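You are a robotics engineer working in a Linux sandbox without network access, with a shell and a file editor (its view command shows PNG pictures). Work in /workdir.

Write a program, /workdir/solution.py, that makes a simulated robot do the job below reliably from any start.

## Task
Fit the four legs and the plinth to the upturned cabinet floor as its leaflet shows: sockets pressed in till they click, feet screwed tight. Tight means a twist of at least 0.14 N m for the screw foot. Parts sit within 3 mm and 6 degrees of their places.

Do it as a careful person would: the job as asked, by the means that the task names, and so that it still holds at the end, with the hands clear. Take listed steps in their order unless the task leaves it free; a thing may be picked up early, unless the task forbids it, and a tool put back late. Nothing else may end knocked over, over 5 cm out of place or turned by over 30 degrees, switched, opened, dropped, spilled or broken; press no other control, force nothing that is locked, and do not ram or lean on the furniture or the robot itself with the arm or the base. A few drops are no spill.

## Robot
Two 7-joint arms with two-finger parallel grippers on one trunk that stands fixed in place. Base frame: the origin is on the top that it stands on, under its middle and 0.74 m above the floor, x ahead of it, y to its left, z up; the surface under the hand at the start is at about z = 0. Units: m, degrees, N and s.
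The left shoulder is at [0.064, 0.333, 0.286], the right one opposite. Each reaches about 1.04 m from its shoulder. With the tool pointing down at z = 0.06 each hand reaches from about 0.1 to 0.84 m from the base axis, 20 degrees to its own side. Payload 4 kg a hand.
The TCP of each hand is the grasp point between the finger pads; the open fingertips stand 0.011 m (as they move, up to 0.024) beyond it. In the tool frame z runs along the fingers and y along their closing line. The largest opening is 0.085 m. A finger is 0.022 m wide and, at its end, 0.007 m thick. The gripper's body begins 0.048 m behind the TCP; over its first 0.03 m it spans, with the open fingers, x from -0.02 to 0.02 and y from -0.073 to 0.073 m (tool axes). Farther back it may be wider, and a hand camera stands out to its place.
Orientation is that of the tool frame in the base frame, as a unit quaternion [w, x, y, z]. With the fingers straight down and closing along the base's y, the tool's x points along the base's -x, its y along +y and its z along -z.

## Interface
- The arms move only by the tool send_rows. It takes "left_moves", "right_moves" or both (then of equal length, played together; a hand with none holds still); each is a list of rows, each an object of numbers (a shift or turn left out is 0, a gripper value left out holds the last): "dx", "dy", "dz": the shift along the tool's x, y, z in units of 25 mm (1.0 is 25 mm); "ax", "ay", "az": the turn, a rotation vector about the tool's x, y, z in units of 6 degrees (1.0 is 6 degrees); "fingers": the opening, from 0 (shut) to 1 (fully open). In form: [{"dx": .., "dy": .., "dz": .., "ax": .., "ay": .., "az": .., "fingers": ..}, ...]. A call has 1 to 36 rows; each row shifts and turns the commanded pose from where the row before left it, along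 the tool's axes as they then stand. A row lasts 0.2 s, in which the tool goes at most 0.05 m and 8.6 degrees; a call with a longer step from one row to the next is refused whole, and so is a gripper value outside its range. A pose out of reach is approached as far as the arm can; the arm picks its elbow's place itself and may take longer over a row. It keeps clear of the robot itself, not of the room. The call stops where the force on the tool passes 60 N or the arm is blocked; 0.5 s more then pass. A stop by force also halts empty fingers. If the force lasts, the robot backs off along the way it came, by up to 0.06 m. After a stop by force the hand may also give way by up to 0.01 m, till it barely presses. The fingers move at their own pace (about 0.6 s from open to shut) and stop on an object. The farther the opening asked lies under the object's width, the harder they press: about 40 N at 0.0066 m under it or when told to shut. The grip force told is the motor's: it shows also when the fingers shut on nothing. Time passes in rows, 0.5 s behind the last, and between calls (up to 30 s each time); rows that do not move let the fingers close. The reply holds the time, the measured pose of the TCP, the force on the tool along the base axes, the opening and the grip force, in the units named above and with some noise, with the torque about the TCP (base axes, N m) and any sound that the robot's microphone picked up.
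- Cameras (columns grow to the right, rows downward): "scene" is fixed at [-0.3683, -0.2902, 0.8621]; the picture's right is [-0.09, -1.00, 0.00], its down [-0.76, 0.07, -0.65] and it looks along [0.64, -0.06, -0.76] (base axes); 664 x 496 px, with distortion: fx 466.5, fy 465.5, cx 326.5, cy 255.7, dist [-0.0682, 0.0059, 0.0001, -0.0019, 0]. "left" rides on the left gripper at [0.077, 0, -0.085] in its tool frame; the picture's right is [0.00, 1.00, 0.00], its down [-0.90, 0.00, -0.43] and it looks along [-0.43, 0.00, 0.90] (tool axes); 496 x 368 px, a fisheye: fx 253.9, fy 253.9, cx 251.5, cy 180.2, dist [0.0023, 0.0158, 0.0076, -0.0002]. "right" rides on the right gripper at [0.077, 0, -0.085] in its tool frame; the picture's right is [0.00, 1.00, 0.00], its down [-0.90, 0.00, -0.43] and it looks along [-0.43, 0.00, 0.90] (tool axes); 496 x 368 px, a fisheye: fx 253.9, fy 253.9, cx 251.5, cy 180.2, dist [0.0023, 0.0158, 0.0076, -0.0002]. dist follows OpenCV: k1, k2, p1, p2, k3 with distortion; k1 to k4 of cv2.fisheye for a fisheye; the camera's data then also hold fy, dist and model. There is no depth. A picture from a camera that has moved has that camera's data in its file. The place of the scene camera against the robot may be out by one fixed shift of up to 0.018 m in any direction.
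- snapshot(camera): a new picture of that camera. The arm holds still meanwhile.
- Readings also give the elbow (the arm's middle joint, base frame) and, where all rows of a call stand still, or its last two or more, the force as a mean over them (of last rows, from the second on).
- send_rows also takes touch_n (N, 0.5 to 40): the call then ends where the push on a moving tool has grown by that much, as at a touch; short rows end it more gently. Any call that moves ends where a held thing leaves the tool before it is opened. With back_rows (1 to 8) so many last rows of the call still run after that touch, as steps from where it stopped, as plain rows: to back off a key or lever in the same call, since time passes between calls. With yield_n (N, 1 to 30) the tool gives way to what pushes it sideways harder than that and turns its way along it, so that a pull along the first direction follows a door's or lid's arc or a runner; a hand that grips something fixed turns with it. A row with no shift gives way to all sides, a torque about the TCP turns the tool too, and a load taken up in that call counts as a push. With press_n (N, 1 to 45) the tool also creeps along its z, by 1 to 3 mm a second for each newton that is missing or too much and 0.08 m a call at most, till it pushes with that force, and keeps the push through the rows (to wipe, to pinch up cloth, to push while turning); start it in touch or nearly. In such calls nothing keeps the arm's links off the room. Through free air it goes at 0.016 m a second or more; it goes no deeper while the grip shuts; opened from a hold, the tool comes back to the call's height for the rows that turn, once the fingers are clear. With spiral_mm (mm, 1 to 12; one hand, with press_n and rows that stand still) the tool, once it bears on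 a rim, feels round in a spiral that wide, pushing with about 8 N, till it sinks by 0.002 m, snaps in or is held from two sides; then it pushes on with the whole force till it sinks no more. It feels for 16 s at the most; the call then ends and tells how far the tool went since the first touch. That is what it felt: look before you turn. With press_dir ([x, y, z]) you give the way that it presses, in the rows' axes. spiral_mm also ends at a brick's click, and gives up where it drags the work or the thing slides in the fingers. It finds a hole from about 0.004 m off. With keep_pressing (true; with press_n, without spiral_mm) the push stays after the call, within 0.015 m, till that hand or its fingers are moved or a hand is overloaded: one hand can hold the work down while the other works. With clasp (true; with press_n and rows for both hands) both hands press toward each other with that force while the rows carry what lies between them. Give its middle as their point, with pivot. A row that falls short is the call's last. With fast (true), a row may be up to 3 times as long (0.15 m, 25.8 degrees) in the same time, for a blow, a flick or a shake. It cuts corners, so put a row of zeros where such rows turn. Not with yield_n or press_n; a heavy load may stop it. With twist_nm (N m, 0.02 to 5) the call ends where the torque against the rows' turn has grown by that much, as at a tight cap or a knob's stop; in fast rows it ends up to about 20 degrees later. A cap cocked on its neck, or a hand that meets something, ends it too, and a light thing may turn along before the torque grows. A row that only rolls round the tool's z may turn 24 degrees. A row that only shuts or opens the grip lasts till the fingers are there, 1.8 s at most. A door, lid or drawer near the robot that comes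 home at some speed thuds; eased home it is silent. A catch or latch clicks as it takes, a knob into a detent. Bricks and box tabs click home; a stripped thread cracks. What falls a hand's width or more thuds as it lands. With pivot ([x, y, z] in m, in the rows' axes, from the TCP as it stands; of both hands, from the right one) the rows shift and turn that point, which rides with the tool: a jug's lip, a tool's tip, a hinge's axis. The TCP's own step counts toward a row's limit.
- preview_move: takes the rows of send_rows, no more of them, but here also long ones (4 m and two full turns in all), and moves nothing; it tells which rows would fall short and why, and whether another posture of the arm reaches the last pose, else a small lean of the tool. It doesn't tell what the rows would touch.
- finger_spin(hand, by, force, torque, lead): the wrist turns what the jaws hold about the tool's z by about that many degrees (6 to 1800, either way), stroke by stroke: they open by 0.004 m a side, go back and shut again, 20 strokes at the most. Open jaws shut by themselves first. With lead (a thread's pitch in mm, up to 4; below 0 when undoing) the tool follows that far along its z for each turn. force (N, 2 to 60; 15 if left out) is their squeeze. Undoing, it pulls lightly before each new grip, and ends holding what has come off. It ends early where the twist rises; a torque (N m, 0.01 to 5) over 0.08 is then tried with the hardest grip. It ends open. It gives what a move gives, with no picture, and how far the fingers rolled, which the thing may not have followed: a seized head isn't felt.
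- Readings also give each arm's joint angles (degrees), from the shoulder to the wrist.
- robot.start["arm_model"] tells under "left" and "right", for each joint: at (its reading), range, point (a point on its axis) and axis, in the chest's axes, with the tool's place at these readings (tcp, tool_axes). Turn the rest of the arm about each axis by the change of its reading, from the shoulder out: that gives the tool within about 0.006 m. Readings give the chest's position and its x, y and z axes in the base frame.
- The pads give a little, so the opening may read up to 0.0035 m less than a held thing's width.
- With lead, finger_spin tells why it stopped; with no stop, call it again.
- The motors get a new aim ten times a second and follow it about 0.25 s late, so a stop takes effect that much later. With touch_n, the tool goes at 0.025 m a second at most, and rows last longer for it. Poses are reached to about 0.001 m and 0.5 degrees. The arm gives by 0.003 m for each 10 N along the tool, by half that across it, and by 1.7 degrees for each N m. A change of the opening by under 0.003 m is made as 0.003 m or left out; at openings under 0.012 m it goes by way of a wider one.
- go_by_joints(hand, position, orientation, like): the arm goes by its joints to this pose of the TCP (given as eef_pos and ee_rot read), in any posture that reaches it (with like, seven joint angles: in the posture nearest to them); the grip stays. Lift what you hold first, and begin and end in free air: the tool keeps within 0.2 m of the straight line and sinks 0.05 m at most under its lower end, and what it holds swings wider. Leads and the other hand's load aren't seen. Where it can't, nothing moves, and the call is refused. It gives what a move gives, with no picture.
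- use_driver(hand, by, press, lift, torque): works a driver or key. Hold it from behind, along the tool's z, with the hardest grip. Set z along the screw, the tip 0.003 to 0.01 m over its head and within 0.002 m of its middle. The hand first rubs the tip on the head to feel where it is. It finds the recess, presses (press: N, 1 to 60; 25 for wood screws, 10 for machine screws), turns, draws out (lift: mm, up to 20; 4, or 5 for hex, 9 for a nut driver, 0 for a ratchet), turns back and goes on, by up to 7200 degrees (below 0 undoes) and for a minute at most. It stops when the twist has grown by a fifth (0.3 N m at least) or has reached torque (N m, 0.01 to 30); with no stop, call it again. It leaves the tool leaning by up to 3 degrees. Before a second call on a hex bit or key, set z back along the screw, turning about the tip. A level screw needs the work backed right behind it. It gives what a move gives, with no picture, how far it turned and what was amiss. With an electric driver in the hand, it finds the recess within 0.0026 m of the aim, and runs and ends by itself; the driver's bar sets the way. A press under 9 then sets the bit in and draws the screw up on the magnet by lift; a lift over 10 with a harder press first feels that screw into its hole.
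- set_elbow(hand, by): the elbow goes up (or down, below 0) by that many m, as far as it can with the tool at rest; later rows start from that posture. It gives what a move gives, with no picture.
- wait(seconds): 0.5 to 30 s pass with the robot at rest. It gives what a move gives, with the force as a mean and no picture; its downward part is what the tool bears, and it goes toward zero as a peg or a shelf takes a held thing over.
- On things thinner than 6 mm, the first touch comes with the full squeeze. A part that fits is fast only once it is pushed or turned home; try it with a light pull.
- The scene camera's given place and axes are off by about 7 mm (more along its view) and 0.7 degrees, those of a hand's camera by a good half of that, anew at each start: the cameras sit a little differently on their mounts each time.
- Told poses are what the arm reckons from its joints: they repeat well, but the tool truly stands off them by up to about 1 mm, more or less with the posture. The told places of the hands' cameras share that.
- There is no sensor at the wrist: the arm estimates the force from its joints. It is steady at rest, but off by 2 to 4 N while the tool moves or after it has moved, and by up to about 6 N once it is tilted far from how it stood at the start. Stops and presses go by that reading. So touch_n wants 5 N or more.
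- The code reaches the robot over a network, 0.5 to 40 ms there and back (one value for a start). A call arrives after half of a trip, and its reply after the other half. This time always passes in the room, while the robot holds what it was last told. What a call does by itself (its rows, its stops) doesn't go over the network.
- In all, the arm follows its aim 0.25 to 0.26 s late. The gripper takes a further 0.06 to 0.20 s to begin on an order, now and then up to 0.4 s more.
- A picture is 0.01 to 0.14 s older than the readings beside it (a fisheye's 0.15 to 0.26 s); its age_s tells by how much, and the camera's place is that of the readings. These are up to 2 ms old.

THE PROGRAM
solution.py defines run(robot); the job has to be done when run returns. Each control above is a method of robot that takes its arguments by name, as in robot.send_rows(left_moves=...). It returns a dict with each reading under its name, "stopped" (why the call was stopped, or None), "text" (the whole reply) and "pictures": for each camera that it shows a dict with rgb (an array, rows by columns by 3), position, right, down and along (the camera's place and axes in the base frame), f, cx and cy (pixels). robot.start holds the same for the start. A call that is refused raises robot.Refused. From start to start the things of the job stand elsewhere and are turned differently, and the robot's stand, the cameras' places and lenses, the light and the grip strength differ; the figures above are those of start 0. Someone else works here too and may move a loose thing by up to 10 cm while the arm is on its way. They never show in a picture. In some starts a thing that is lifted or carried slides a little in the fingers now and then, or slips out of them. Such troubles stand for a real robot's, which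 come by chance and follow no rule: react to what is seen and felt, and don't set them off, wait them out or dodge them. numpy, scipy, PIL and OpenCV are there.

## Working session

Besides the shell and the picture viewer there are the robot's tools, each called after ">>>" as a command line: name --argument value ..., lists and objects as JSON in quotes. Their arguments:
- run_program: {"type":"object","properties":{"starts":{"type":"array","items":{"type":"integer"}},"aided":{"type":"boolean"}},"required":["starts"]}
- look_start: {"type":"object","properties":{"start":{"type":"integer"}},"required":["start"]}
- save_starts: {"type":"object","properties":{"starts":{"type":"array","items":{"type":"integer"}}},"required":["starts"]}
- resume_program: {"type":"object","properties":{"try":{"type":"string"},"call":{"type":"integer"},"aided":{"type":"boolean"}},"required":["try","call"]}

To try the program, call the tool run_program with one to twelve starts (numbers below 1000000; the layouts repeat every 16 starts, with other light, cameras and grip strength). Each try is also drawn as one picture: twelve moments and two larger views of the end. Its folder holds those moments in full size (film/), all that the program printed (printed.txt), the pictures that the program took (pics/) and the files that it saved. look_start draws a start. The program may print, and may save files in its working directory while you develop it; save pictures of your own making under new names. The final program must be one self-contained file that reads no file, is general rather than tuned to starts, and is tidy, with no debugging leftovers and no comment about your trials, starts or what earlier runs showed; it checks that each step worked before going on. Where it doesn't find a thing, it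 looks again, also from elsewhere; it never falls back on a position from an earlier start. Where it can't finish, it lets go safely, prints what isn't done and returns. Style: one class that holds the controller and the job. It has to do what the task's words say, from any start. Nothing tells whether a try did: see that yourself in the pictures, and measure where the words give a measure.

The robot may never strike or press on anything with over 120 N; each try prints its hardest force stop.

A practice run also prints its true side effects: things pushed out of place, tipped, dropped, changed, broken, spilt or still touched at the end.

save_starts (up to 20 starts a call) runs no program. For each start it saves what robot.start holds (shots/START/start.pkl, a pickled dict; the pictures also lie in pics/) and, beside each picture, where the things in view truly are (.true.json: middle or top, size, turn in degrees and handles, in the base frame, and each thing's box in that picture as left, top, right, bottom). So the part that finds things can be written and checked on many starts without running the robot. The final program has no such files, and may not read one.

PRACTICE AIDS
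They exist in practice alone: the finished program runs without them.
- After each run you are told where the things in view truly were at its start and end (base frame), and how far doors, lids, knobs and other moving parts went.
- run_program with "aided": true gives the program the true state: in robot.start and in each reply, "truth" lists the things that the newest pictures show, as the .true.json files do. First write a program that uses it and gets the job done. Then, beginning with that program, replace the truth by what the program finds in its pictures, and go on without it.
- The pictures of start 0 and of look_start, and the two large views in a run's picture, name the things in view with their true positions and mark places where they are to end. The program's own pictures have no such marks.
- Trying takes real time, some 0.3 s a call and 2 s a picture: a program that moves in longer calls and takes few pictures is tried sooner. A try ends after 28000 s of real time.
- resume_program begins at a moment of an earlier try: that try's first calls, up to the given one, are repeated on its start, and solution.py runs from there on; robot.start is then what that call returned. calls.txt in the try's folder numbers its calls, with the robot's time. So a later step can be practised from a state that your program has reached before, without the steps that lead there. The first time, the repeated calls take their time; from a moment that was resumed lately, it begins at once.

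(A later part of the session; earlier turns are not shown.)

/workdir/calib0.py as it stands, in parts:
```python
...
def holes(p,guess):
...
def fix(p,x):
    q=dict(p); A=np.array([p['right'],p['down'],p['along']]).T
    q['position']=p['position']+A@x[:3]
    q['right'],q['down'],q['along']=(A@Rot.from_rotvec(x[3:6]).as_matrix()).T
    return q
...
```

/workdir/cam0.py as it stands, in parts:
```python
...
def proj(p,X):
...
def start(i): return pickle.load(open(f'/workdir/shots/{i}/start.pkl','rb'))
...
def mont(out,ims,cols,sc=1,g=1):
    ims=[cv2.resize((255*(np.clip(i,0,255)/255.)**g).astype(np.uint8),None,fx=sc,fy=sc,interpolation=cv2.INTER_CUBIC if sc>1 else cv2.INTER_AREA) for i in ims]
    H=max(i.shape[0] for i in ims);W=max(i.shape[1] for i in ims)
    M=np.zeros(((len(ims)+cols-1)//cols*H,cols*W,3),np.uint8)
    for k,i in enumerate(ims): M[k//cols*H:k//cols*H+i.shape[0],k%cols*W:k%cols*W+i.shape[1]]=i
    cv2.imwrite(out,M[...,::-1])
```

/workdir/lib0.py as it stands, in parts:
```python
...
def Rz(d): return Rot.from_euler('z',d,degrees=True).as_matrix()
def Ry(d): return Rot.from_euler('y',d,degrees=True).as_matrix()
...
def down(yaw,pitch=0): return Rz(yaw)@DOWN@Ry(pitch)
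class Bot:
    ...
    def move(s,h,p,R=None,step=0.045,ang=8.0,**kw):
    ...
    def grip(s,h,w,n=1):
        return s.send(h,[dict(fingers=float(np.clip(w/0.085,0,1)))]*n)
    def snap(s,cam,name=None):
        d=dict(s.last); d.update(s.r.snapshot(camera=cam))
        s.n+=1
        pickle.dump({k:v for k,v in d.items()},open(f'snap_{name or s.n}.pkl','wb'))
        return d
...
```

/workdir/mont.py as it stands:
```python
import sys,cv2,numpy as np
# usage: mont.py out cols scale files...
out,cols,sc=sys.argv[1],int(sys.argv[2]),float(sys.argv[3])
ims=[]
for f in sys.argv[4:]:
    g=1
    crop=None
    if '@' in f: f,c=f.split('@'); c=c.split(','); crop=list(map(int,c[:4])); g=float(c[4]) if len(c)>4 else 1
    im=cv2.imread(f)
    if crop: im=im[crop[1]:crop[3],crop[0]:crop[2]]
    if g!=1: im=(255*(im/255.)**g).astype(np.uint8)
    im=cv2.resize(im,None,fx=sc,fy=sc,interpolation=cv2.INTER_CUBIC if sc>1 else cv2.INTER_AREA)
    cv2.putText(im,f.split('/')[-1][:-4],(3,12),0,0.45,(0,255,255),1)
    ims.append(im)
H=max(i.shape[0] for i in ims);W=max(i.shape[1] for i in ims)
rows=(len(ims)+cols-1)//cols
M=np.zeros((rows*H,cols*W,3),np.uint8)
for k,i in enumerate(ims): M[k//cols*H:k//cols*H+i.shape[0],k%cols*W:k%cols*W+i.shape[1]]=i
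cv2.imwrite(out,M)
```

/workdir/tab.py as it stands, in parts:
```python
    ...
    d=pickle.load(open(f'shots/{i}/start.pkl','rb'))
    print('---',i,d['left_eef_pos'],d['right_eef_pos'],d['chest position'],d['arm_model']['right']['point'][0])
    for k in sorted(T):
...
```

View /workdir/v/a.png

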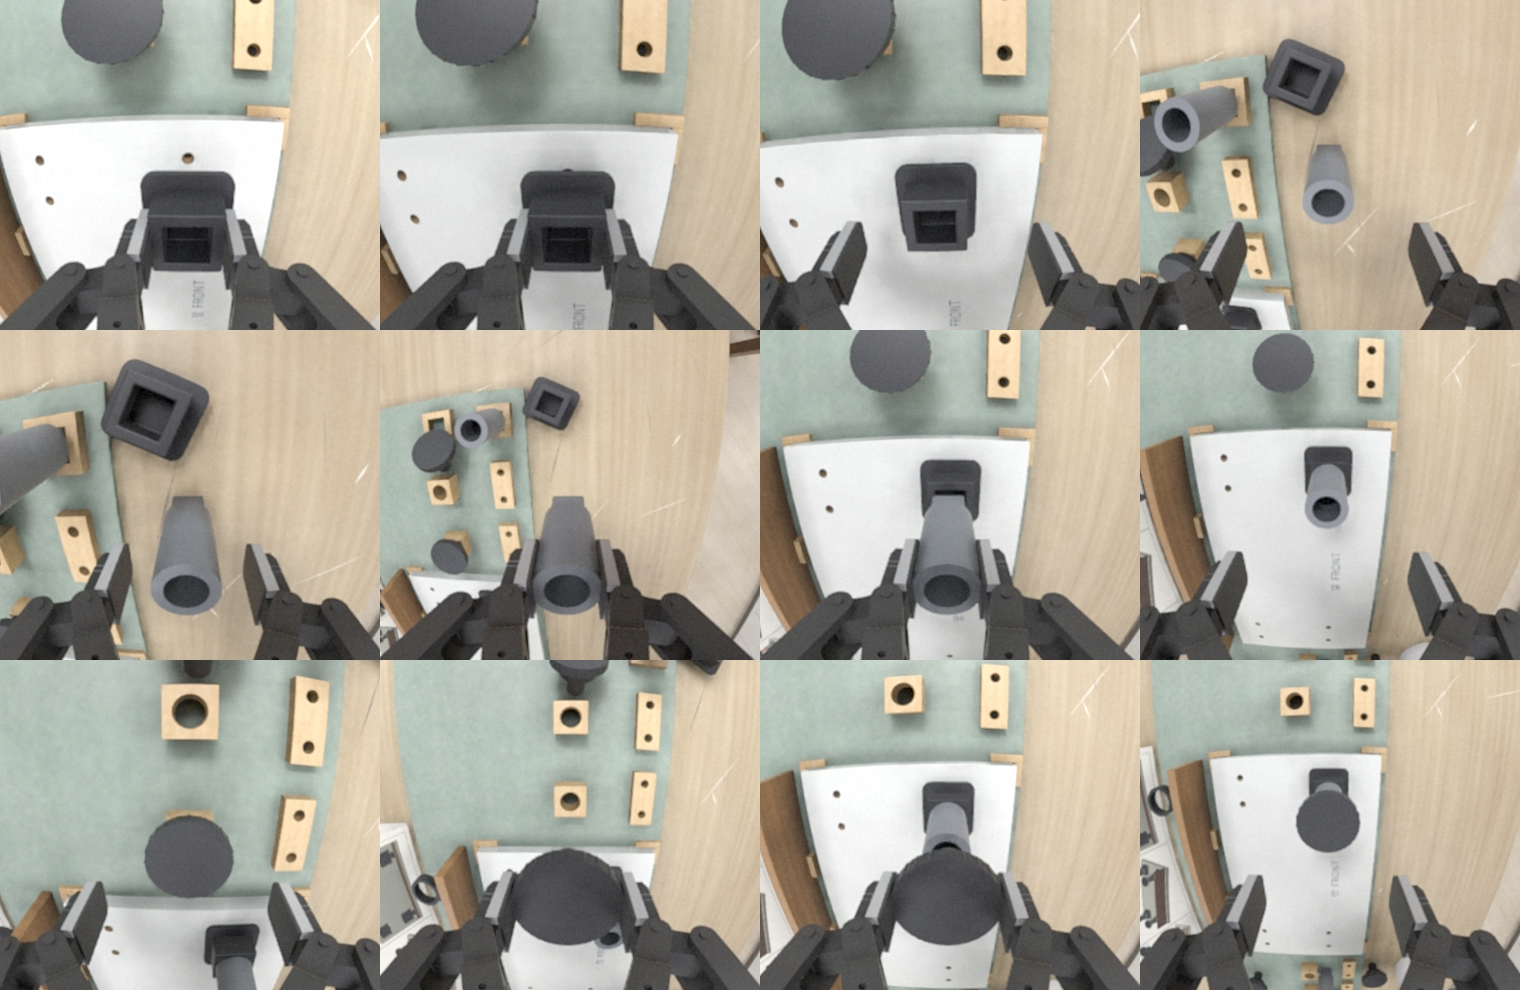

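```bash
cd /workdir; cat > solution.py <<'E'
import sys,os,time
sys.path.insert(0,'/workdir')
from lib0 import *
def run(robot):
    b=Bot(robot); h='right'
    C=np.array([0.4174,-0.347,0]);u=np.array([1,-1,0])/2**.5;v=np.array([1,1,0])/2**.5;z=np.array([0,0,1.])
    b.move('left',[0.3,0.15,0.35],down(90))
    # trunk
    b.move('left',[0.22,0.02,0.25],down(180)); b.snap('left','t0')
    b.move('left',[0.2,0.0,0.2],down(180,-45)); b.snap('left','t1')
    b.move('left',[0.25,0.0,0.35],down(180,-80)); b.snap('left','t2')
    b.move('left',[0.25,0.0,0.3],down(180)); 
    b.move('left',[0.15,-0.14,0.25],down(120)); b.snap('left','t3')
    b.move('left',[0.15,-0.14,0.3],down(120,-40)); b.snap('left','t4')
    b.move('left',[0.3,0.05,0.3],down(120))
    b.move(h,C+0.2*z,down(45)); b.snap('right','cr0')
    b.move(h,C+0.13*u+0.13*z,down(45)); b.snap('right','cr1')
    b.move(h,C+0.05*u+0.18*z,down(135)); b.snap('right','cr2')
    b.move(h,C+0.05*u+0.18*z,down(135,20)); b.snap('right','cr3')
    b.move(h,C+0.05*u+0.18*z,down(135,-20)); b.snap('right','cr4')
    b.move(h,C+0.02*u+0.20*z,down(225)); b.snap('right','cr5')
    b.move(h,C+0.05*u+0.18*z,down(315)); b.snap('right','cr6')
    b.move(h,C+0.05*u+0.18*z,down(225))
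    b.move(h,C+0.14*u+0.14*v+0.14*z,down(225)); b.snap('right','p0')
    b.move(h,C+0.14*u+0.16*v+0.14*z,down(135)); b.snap('right','p1')
    b.move(h,C+0.08*u+0.16*v+0.14*z,down(135)); b.snap('right','p2')
    b.move(h,C+0.2*u+0.16*v+0.14*z,down(135,-40)); b.snap('right','p3')
    b.move(h,[0.455,-0.644,0.2],down(110))
    b.move('left',C-0.1*u+0.2*z,down(120)); b.snap('left','cl0')
    b.move('left',C-0.13*u+0.13*z,down(45)); b.snap('left','cl1')
    b.move('left',C-0.13*u+0.2*z,down(-30)); b.snap('left','cl2')
    b.move('left',C-0.13*u+0.2*z,down(90))
    b.move('left',C-0.13*u+0.2*z,down(225)); b.snap('left','cl3')
    b.move('left',C-0.13*u+0.2*z,down(135,-20)); b.snap('left','cl4')
    P=np.array([0.37,-0.29,0.17])
    L=P+np.array([0,0.077,0.075])
    b.move('left',L,down(90)); b.snap('left','cl5')
    for nm,T,yaw,zz,back in (('s',[0.455,-0.644,0],110,0.042,0.025),('u',[0.549,-0.72,0],134,0.08,0.035),('f',[0.587,-0.523,0],135,0.066,0.035)):
        T=np.array(T)
        b.move(h,T+0.2*z,down(yaw))
        b.move(h,T+zz*z,down(yaw),step=0.02)
        b.grip(h,0)
        b.move(h,T+0.2*z,down(yaw))
        b.move(h,P+[0.03,-0.2,0.04],down(90))
        R=down(90)@Ry(-90)
        b.move(h,P+[0.03,-0.2,0.04],R@Rz(0))
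        b.move(h,P+[0,-back-0.1,0.02],R@Rz(0))
        for k in (0,45,90):
            b.move(h,P+[0,-back,0],R@Rz(k)); b.snap('left',nm+'%d'%k)
        if nm=='f':
            b.move('left',L+[0,0.05,0.05],down(90,-45))
            b.snap('left','g90')
            b.move(h,P+[0,-back,0],R); b.snap('left','g0')
            break
        b.move(h,P+[0,-back-0.1,0.02],R@Rz(0))
        b.move(h,P+[0.03,-0.2,0.04],down(90))
        b.move(h,T+0.2*z,down(yaw))
        b.move(h,T+(zz+0.0005)*z,down(yaw),step=0.02)
        b.grip(h,0.085)
        b.move(h,T+0.2*z,down(yaw))
E
```

```text
(no output)
```

>>> run_program --starts '[0]' --aided true

```text
start 0: the program ran to its end; ended at 167 s after 105 calls; force stops 0; side effects: wj foot1 is still touched; picture: runs/006_start0/film.png
truly, at the start (base frame, m): leg tube middle [0.087, 0.048, 0.043], turned -23.0 degrees; leg tube middle [0.649, -0.699, 0.052], turned -45.0 degrees; leg tube middle [0.207, -0.192, 0.052], turned -145.0 degrees; leg tube middle [0.549, -0.72, 0.043], turned 134.0 degrees; plinth board middle [0.535, -0.229, 0.047], turned -45.0 degrees; leg socket middle [-0.028, -0.146, 0.019], turned 53.0 degrees; leg socket middle [0.455, -0.644, 0.019], turned -70.0 degrees; leg socket middle [0.109, -0.116, 0.031], turned -85.0 degrees; leg socket middle [0.614, -0.757, 0.019], turned -161.0 degrees; screw foot middle [0.14, -0.267, 0.024], turned 50.0 degrees; screw foot middle [0.587, -0.523, 0.035], turned -45.0 degrees; screw foot middle [0.298, -0.064, 0.033], turned -125.0 degrees; screw foot middle [0.674, -0.622, 0.031], turned 157.0 degrees; cabinet floor panel middle [0.417, -0.347, 0.018], turned -45.0 degrees; leg leaflet middle [0.643, -0.121, 0.133], turned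 -45.0 degrees; leg kit board middle [0.449, -0.315, 0.018], turned -45.0 degrees
truly, at the end (base frame, m): leg tube middle [0.087, 0.048, 0.043], turned -23.0 degrees; leg tube middle [0.649, -0.699, 0.052], turned -45.0 degrees; leg tube middle [0.207, -0.192, 0.052], turned -145.0 degrees; plinth board middle [0.535, -0.229, 0.047], turned -45.0 degrees; leg socket middle [-0.028, -0.146, 0.019], turned 53.0 degrees; leg socket middle [0.109, -0.116, 0.031], turned -85.0 degrees; screw foot middle [0.14, -0.267, 0.024], turned 50.0 degrees; screw foot middle [0.37, -0.293, 0.171], turned -179.0 degrees; screw foot middle [0.298, -0.064, 0.033], turned -125.0 degrees; screw foot middle [0.674, -0.622, 0.031], turned 157.0 degrees; cabinet floor panel middle [0.417, -0.347, 0.018], turned -45.0 degrees; leg kit board middle [0.449, -0.315, 0.018], turned -45.0 degrees; leg leaflet middle [0.643, -0.121, 0.133], turned -45.0 degrees
5.3, -6.1, -2.8] q [-53.2, 64.1, -12.3, 105.7, -41.5, 90.8, -60.4] t 126.5
move right [ 0.37  -0.325  0.17 ] err mm [0.  0.4 0.4] deg 0.14 F [4.9, -5.2, -1.9] q [-44.5, 62.7, 0.2, 106.2, -46.0, 97.9, -97.7] t 128.7
move right [ 0.37  -0.425  0.19 ] err mm [ 0.3 -0.2 -0.7] deg 0.34 F [4.9, -7.3, -1.8] q [-65.9, 66.5, -22.2, 90.7, -31.4, 100.0, -30.2] t 132.0
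move right [ 0.4  -0.49  0.21] err mm [0.5 0.2 0.8] deg 0.34 F [-0.3, -1.2, 0.1] q [-34.2, 15.9, -11.3, 107.4, 3.9, 56.8, -68.8] t 135.3
move right [ 0.549 -0.72   0.2  ] err mm [-1.2 -0.8 -0.7] deg 0.28 F [-2.0, -1.1, 0.6] q [-45.2, 49.8, -16.5, 51.0, 12.6, 80.7, -13.9] t 137.7
move right [ 0.549  -0.72    0.0805] err mm [-1.  -0.5 -0.4] deg 0.28 F [-0.6, -1.3, 2.3] q [-45.9, 56.1, -16.4, 61.0, 14.7, 64.9, -16.0] t 139.8
move right [ 0.549 -0.72   0.2  ] err mm [ 0.5 -0.3  0.2] deg 0.34 F [-0.6, -1.1, 1.8] q [-45.8, 50.0, -18.3, 50.8, 13.9, 80.8, -14.4] t 142.4
move right [ 0.587 -0.523  0.2  ] err mm [0.6 0.2 0. ] deg 0.64 F [0.2, -1.2, 0.5] q [-30.1, 40.8, -19.2, 69.3, 13.0, 72.2, -34.3] t 144.3
move right [ 0.587 -0.523  0.066] err mm [ 0.2 -0.2  0.2] deg 0.33 F [-1.2, -1.1, 1.0] q [-29.7, 49.5, -17.6, 79.4, 16.9, 53.5, -37.1] t 146.7
move right [ 0.587 -0.523  0.2  ] err mm [-0.1 -0.6  0. ] deg 0.34 F [-1.4, -0.6, -0.5] q [-30.3, 40.5, -19.0, 69.8, 12.5, 71.5, -33.5] t 149.8
move right [ 0.4  -0.49  0.21] err mm [ 0.   0.6 -0. ] deg 0.23 F [-0.3, -1.5, -0.7] q [-33.5, 16.1, -10.4, 107.3, 3.5, 57.1, -68.3] t 151.9
move right [ 0.4  -0.49  0.21] err mm [ 0.  -0.1 -0. ] deg 0.36 F [4.7, -5.8, -1.7] q [-64.8, 68.3, -20.5, 75.2, -33.9, 111.7, -36.2] t 155.3
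move right [ 0.37  -0.425  0.19 ] err mm [-0.4  0.  -0.2] deg 0.19 F [5.5, -6.6, -2.0] q [-64.8, 65.8, -20.2, 91.0, -32.2, 100.6, -28.3] t 156.6
move right [ 0.37  -0.325  0.17 ] err mm [0.2 0.5 0.1] deg 0.19 F [4.3, -6.0, -1.5] q [-60.2, 66.4, -22.7, 105.8, -36.8, 84.8, -22.4] t 158.1
move right [ 0.37  -0.325  0.17 ] err mm [ 0.3 -0.4 -0.2] deg 0.43 F [4.7, -6.3, -2.4] q [-52.0, 63.9, -10.8, 105.5, -41.8, 91.8, -59.3] t 160.3
move right [ 0.37  -0.325  0.17 ] err mm [ 0.1  0.3 -0.1] deg 0.35 F [4.9, -6.1, -2.4] q [-44.4, 62.8, 0.6, 106.5, -46.2, 98.0, -97.2] t 162.4
move left [ 0.37  -0.163  0.295] err mm [ -0.1 -32.3 -34.5] deg 30.38 F [-1.1, -2.0, 0.5] q [63.4, 63.0, 6.9, 11.5, 1.4, 118.3, 31.2] t 164.0
move right [ 0.37  -0.325  0.17 ] err mm [ 0.3 -0.   0.9] deg 0.49 F [4.6, -6.5, -1.0] q [-59.9, 66.0, -22.4, 105.7, -36.9, 85.0, -22.6] t 167.4
```

```bash
cd /workdir; python3 -c "
from cam0 import *
mont('v/a.png',[snap('006_start0',n)['rgb'][0:230,130:380] for n in 's0 s45 s90 u0 u45 u90 f0 f45 f90'.split()],3,2,0.6)
mont('v/b.png',[snap('006_start0',n)['rgb'] for n in 't0 t1 t2 t3 t4 p0 p1 p3 g0'.split()],3,1,0.7)"
```

```text
(no output)
```

View /workdir/v/a.png

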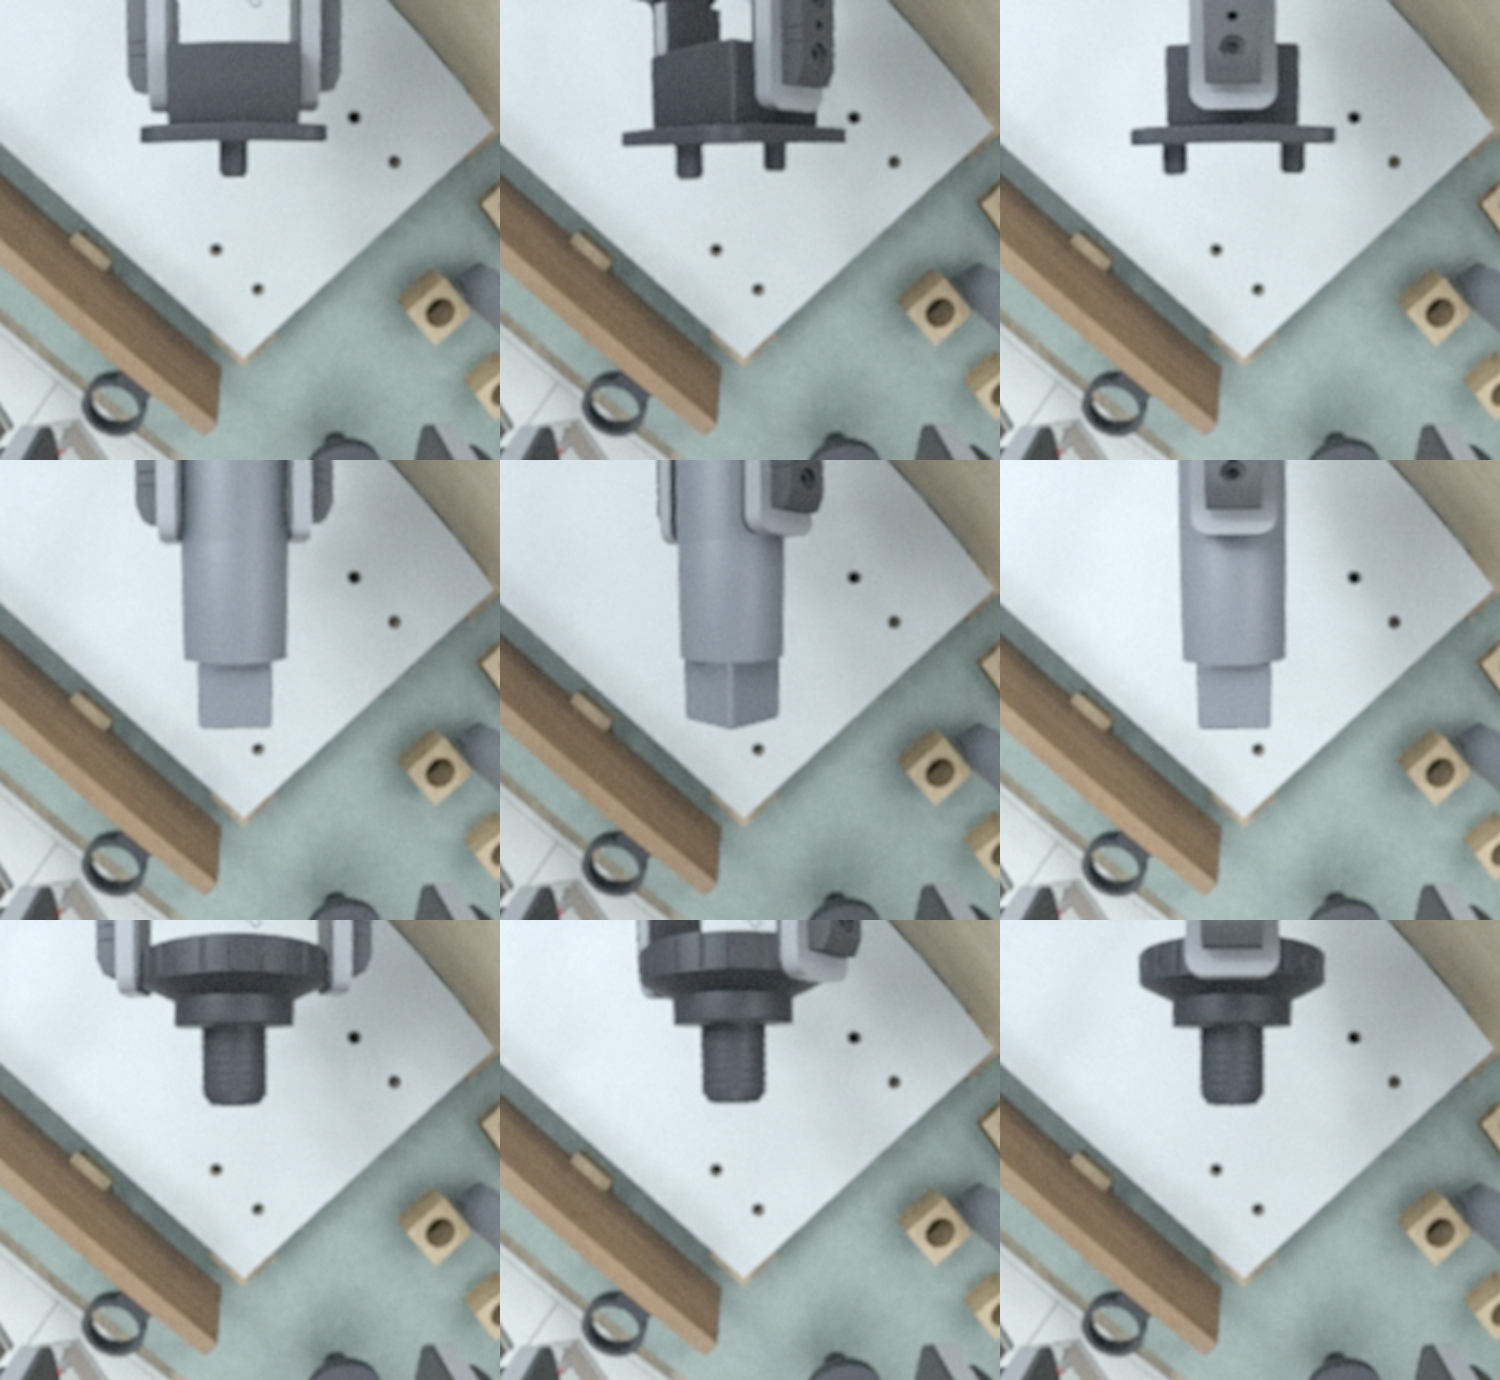

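View /workdir/v/b.png

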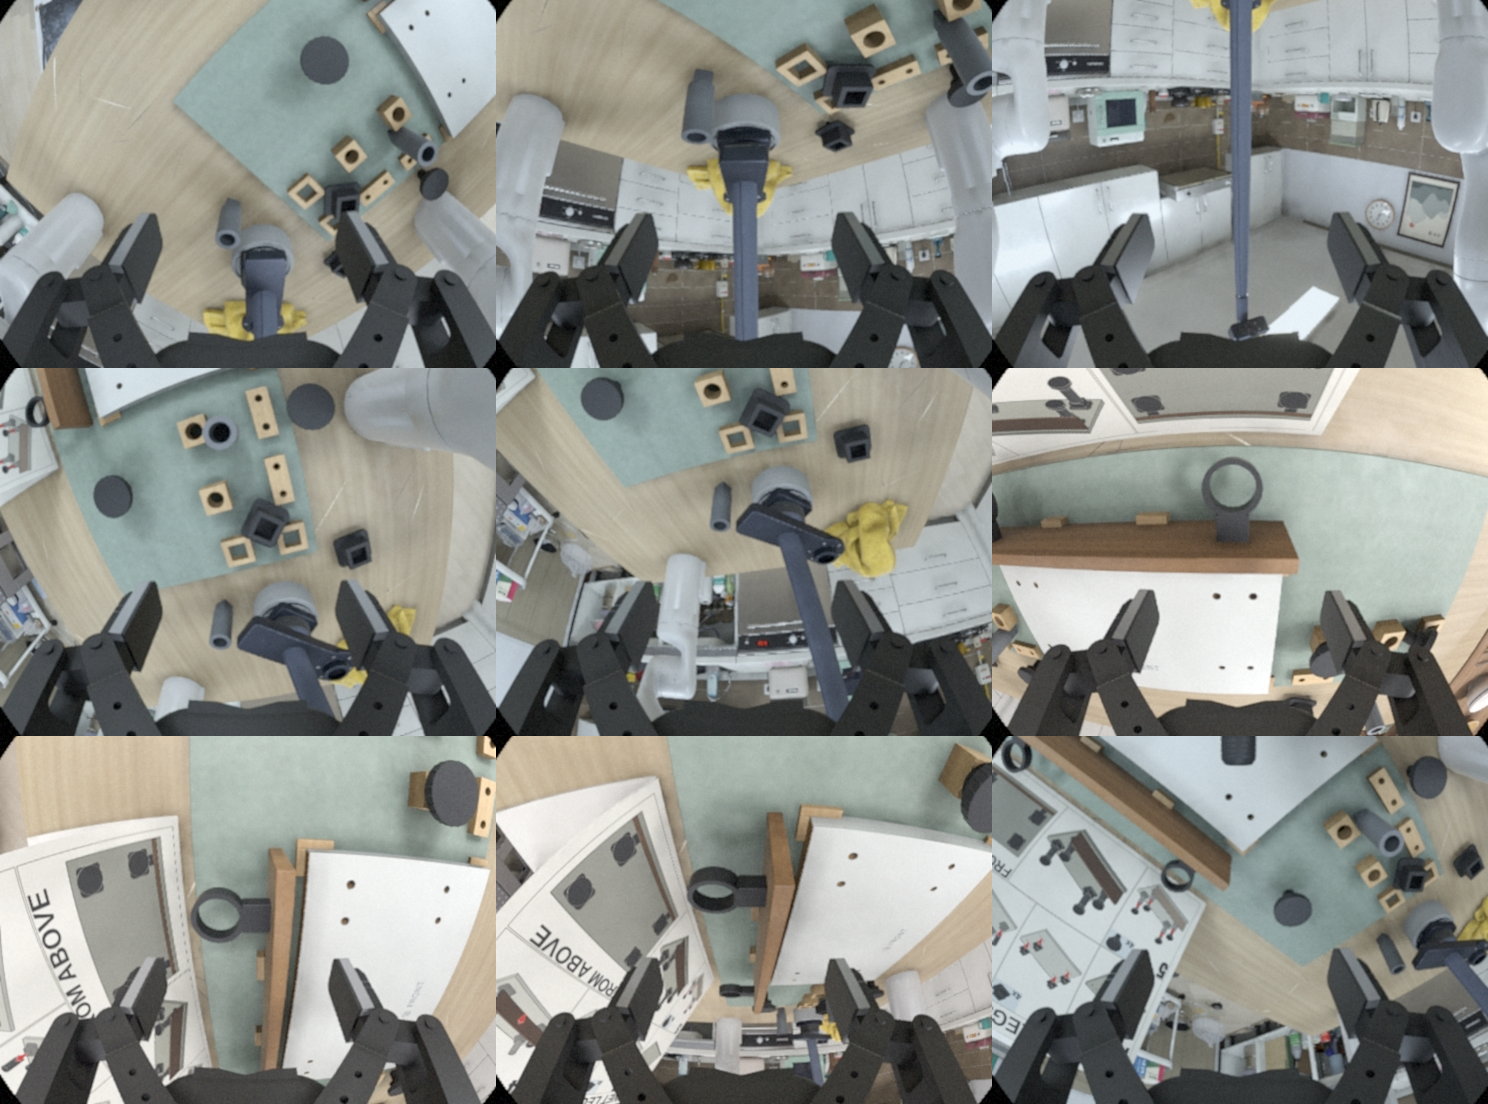

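```bash
cd /workdir; cat > calib1.py <<'E'
from calib0 import *
def own(p):
    q=dict(p); A=np.array([p['right'],p['down'],p['along']]).T
    M=np.array([[0,1,0],[-0.9026,0,-0.4305],[-0.4305,0,0.9026]]).T
    q['position']=np.array(p['d'][p['hand']+'_eef_pos'])+A@M.T@np.array([0.0768,0,-0.085])
    return q
if __name__=='__main__':
 G=np.array([C+a*u+b*v for b in(-0.045,0.070) for a in(-0.153,-0.117,0.117,0.153)])
 for mode in (0,1):
  for h,n in (('r',7),('l',6)):
    P=[snap('006_start0',f'c{h}{i}') for i in range(n)]
    if mode: P=[own(p) for p in P]
    x=np.r_[np.load(f'v/cal4{h}.npy'),0.027,0,0,0]
    HH=lambda x:(G-C)@Rz(np.degrees(x[9])).T+[C[0]+x[7],C[1]+x[8],x[6]]
    for it in range(3):
        H=HH(x)
        O=[holes(fix(p,x),H) for p in P]
        if it: O=[[t for t in o if np.linalg.norm(proj(fix(p,x),H[t[0]])[0]-t[1])<3] for p,o in zip(P,O)]
        def res(x):
            H=HH(x)
            return np.concatenate([(proj(fix(p,x),H[k])[0]-uv) for p,o in zip(P,O) for k,uv,_ in o])
        s=least_squares(res,x,x_scale=1e-3,loss='cauchy',f_scale=1); x=s.x
    print(mode,h,[len(o) for o in O],np.round(x[:3]*1e3,2),np.round(np.degrees(x[3:6]),2),np.round(x[6:9]*1e3,2),np.degrees(x[9]).round(2),np.sqrt((s.fun**2).mean()).round(3))
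    print('   sd',np.round(np.sqrt(np.diag(np.linalg.inv(s.jac.T@s.jac)))*0.3e3,2))
    np.save(f'v/cal6{h}{mode}.npy',x[:6])
    i=0
    for o,p in zip(O,P):
        print('  ',np.round(s.fun[i:i+2*len(o)].reshape(-1,2).mean(0),2),np.round(s.fun[i:i+2*len(o)].reshape(-1,2).std(0),2),end=''); i+=2*len(o)
    print()
E
python3 calib1.py
```

```text
0 r [8, 5, 8, 4, 6, 8, 4] [ 0.52 -1.27 -4.87] [-0.51  0.58 -0.46] [26.93  0.41 -0.95] 0.29 0.217
   sd [0.31 0.36 0.33 1.19 1.12 1.18 0.34 0.08 0.07 1.21]
   [0.2  0.01] [0.14 0.19]   [-0.45 -0.03] [0.14 0.03]   [0.22 0.23] [0.08 0.09]   [-0.16 -0.15] [0.05 0.08]   [-0.12 -0.07] [0.14 0.17]   [-0.03 -0.01] [0.12 0.19]   [ 0.09 -0.15] [0.01 0.11]
0 l [4, 5, 6, 8, 4, 4] [0.61 5.31 1.59] [-0.59  0.5  -0.05] [29.36  1.32  1.46] 0.33 0.095
   sd [0.34 0.52 0.7  1.37 1.57 2.15 0.79 0.24 0.23 2.47]
   [0.07 0.04] [0.1  0.09]   [-0.12 -0.02] [0.13 0.1 ]   [ 0.05 -0.02] [0.04 0.09]   [ 0.01 -0.  ] [0.06 0.05]   [-0.03 -0.01] [0.07 0.1 ]   [0.03 0.03] [0.1  0.04]
1 r [8, 5, 8, 4, 6, 8, 4] [ 0.76 -1.36 -4.55] [-0.48  0.52 -0.4 ] [26.55  0.24  0.05] 0.2 0.209
   sd [0.31 0.35 0.33 1.18 1.11 1.17 0.34 0.08 0.07 1.19]
   [ 0.2  -0.03] [0.12 0.18]   [-0.45 -0.04] [0.14 0.02]   [0.18 0.19] [0.08 0.11]   [-0.09 -0.15] [0.05 0.09]   [-0.11 -0.07] [0.13 0.15]   [-0.1  0. ] [0.11 0.19]   [ 0.21 -0.02] [0.02 0.11]
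1 l [4, 5, 6, 8, 4, 4] [0.79 4.73 2.64] [-0.61  0.44  0.08] [28.41  0.97  1.93] 0.18 0.12
   sd [0.35 0.52 0.71 1.38 1.59 2.18 0.8  0.24 0.23 2.5 ]
   [0.13 0.15] [0.15 0.13]   [-0.14 -0.04] [0.15 0.09]   [ 0.04 -0.01] [0.03 0.1 ]   [-0.   -0.06] [0.06 0.06]   [0.07 0.02] [0.07 0.1 ]   [-0.08  0.02] [0.12 0.04]
```

```bash
cd /workdir; cat > meas.py <<'E'
from calib1 import *
def S(n,run='006_start0'):
    p=own(snap(run,n)); return fix(p,np.load(f'v/cal6{p["hand"][0]}1.npy'))
def rect(p,O,a,b,ra,rb,res,tick=0.01,g=0.6):
    A,B=np.meshgrid(np.arange(ra[0],ra[1],res),np.arange(rb[1],rb[0],-res))
    X=O+A.reshape(-1,1)*a+B.reshape(-1,1)*b
    uv=proj(p,X).reshape(*A.shape,2).astype(np.float32)
    im=cv2.remap((255*(p['rgb']/255.)**g).astype(np.uint8),uv[...,0],uv[...,1],cv2.INTER_CUBIC); o=im.copy()
    for t in np.arange(np.ceil(ra[0]/tick)*tick,ra[1],tick):
        x=int(round((t-ra[0])/res)); cv2.line(o,(x,0),(x,2000),(255,0,0)); cv2.putText(im,'%d'%round(t*1e3),(x+1,10),0,.35,(0,0,255));cv2.putText(o,'%d'%round(t*1e3),(x+1,10),0,.35,(0,0,255))
    for t in np.arange(np.ceil(rb[0]/tick)*tick,rb[1],tick):
        y=int(round((rb[1]-t)/res)); cv2.line(o,(0,y),(2000,y),(255,0,0)); cv2.putText(im,'%d'%round(t*1e3),(0,y-1),0,.35,(0,0,255));cv2.putText(o,'%d'%round(t*1e3),(0,y-1),0,.35,(0,0,255))
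    return cv2.addWeighted(im,.65,o,.35,0)
X,Y,Z=np.eye(3)
if __name__=='__main__':
    ims=[]
    for n,dz in (('s90',0),('u0',0),('f90',0)):
        p=S(n); O=np.array(p['d']['right_eef_pos'])+[0.0007,0.0019,0.0015+dz]
        ims.append(rect(p,O,X,-Y,(-0.035,0.035),(-0.085,0.005),0.00015,0.005))
    p=S('p1'); ims.append(rect(p,C*[1,1,0]+0.058*Z,u,v,(0.1,0.17),(0.125,0.215),0.00015,0.005))
    p=S('a7','005_start0'); ims.append(rect(p,C*[1,1,0]+0.055*Z+0.135*u-0.045*v,u,v,(-0.035,0.035),(-0.045,0.045),0.00015,0.005,0.45))
    p=S('b8','005_start0'); ims.append(rect(p,C*[1,1,0]+0.120*Z+0.135*u-0.045*v,u,v,(-0.035,0.035),(-0.045,0.045),0.00015,0.005))
    mont('v/a.png',ims,3)
E
python3 meas.py
```

```text
(no output)
```

View /workdir/v/a.png

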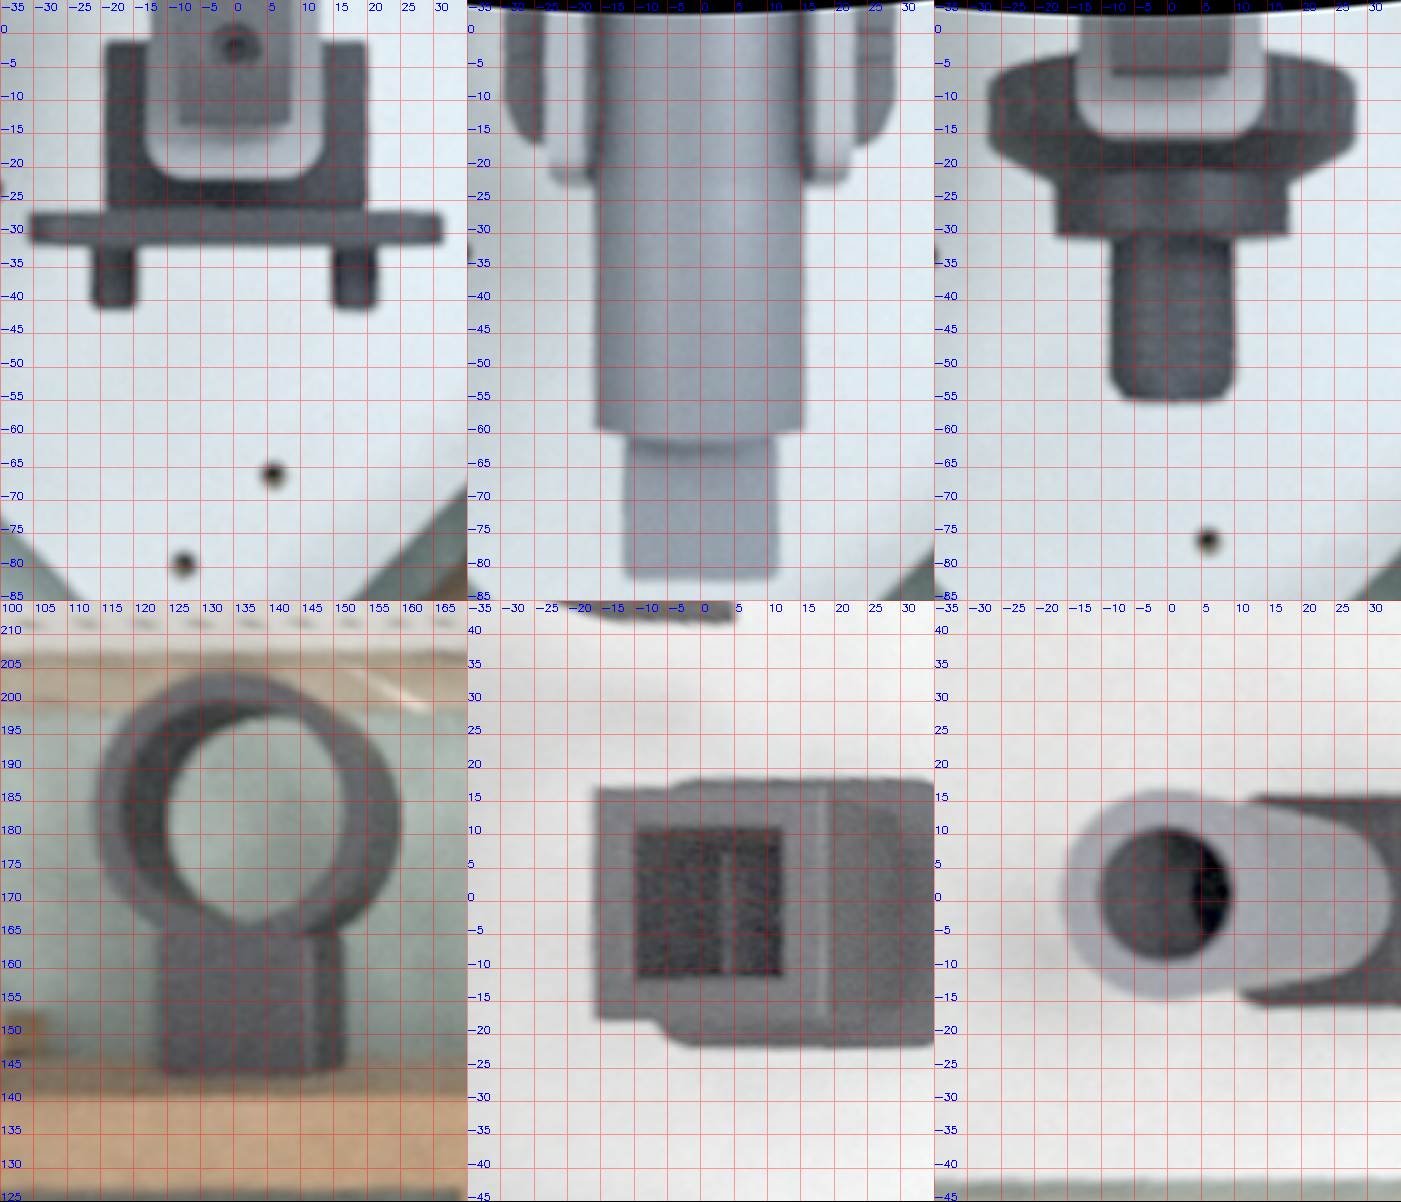

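```bash
cd /workdir; cat > m2.py <<'E'
from meas import *
C0=C*[1,1,0]
ims=[rect(S('c4','005_start0'),C0+0.021*Z,u,v,(0.17,0.45),(-0.13,0.05),0.0004,0.02),
 rect(S('c4','005_start0'),C0+0.035*Z,u,v,(0.17,0.45),(-0.13,0.05),0.0004,0.02),
 rect(S('t3'),C0+0.021*Z,u,v,(-0.46,-0.18),(-0.13,0.05),0.0004,0.02),
 rect(S('cr0'),C0+0.027*Z,u,v,(-0.21,0.21),(-0.13,0.14),0.0006,0.02),
 rect(S('t3'),0*Z,X,Z,(-0.14,0.14),(-0.03,0.2),0.0004,0.02),
 rect(S('t1'),0*Z,Y,Z,(-0.14,0.14),(-0.03,0.2),0.0004,0.02)]
mont('v/a.png',ims,2)
E
python3 m2.py; ls runs/006_start0/film; python3 mont.py v/b.png 2 1 $(ls runs/006_start0/film/* | sed -n '9p;12,14p')
```

```text
00_0s.png
01_14s.png
02_28s.png
03_47s.png
04_59s.png
05_73s.png
06_84s.png
07_98s.png
08_113s.png
09_138s.png
10_155s.png
11_167s.png
```

View /workdir/v/a.png

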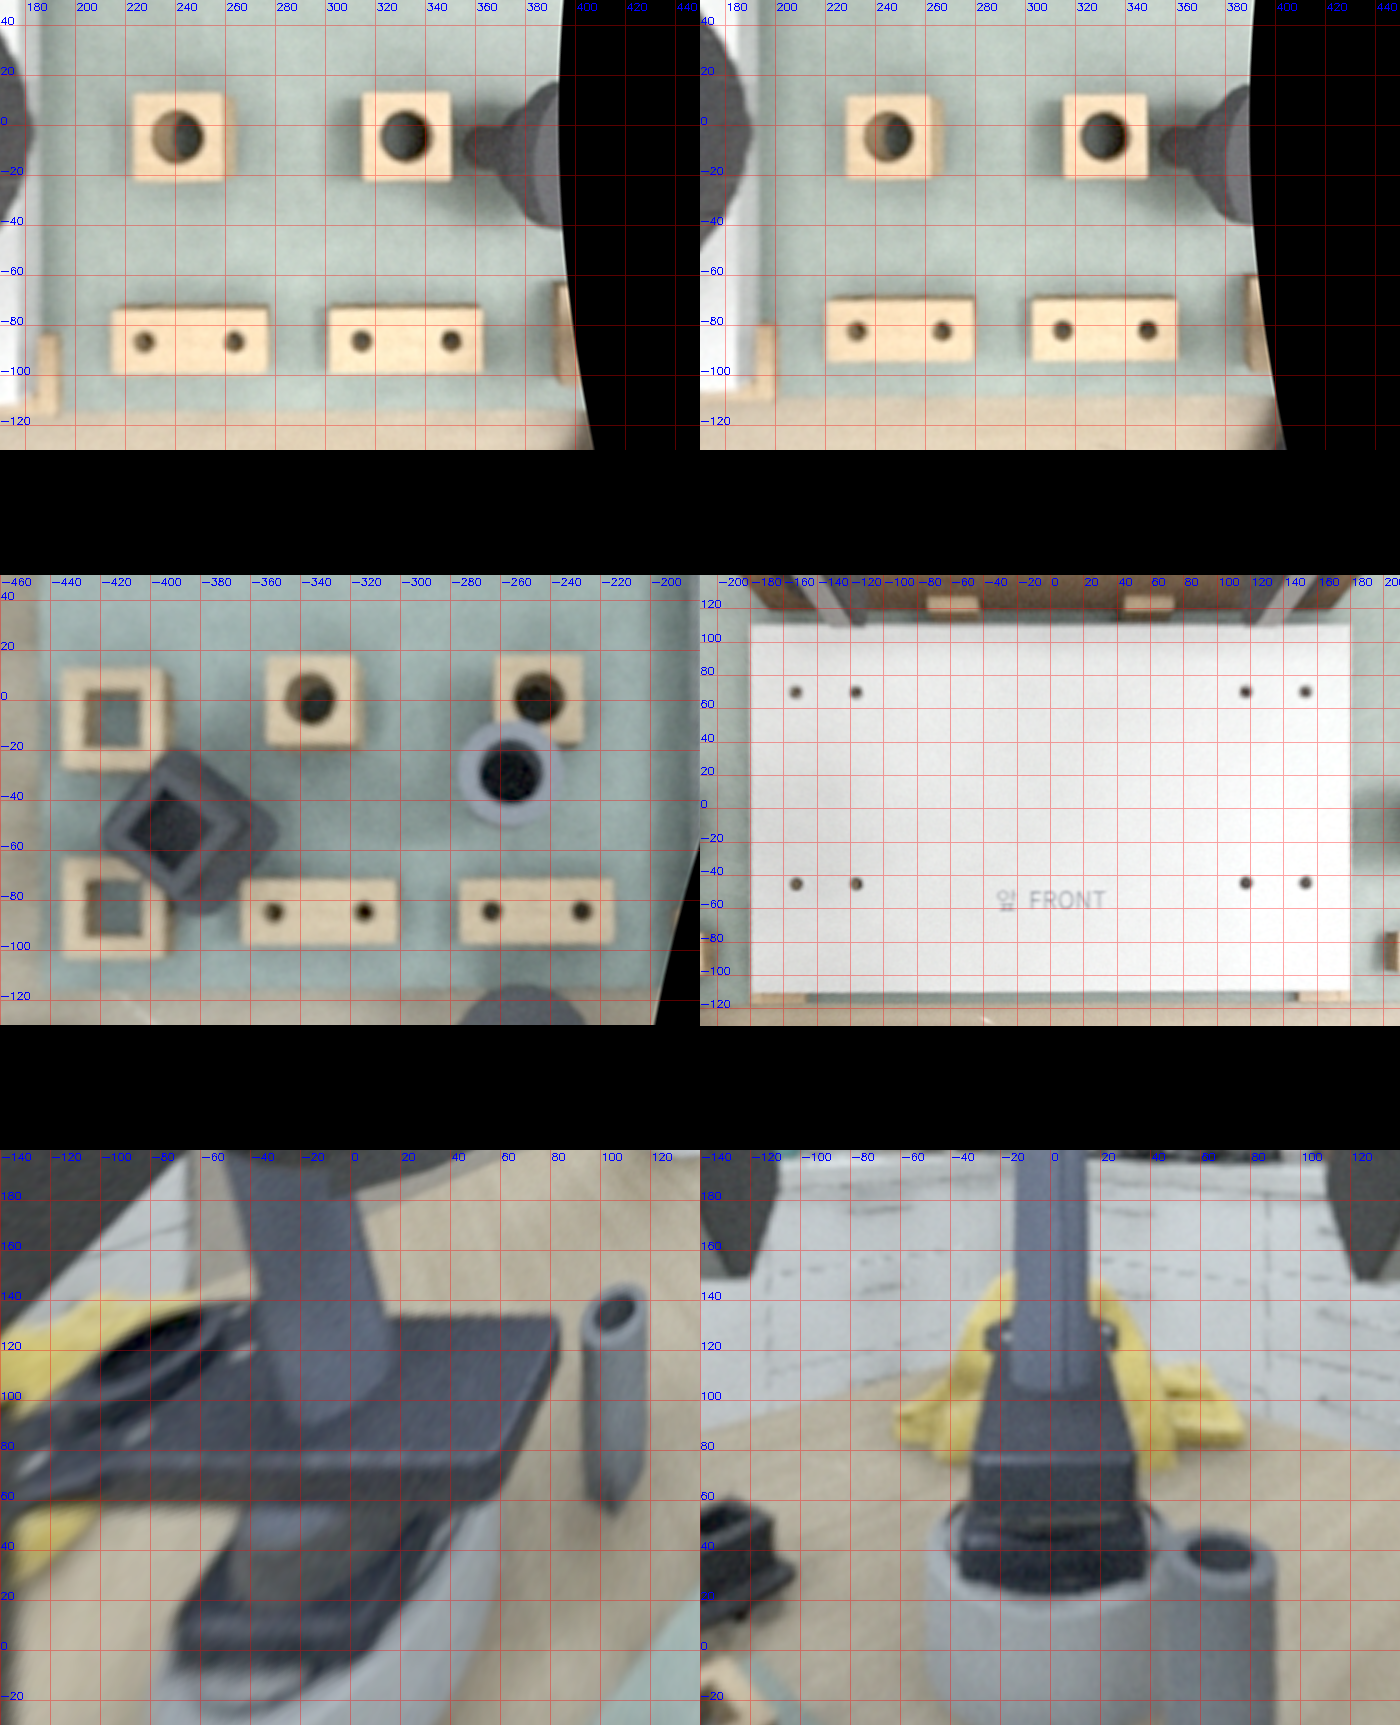

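```bash
cd /workdir; cat > m2.py <<'E'
from meas import *
ims=[]
for i,a,h in ((11,-X,'right'),(7,-X,'right'),(5,-X,'right'),(3,Y,'right'),(0,Y,'right'),(15,Y,'left')):
    s=start(i); ims.append(rect(s['pictures']['scene'],np.array(s[h+'_eef_pos']),a,Z,(-0.12,0.16) if a[0] else (-.14,.14),(-0.03,0.3),0.0006,0.02))
mont('v/a.png',ims,3)
E
python3 m2.py
```

```text
(no output)
```

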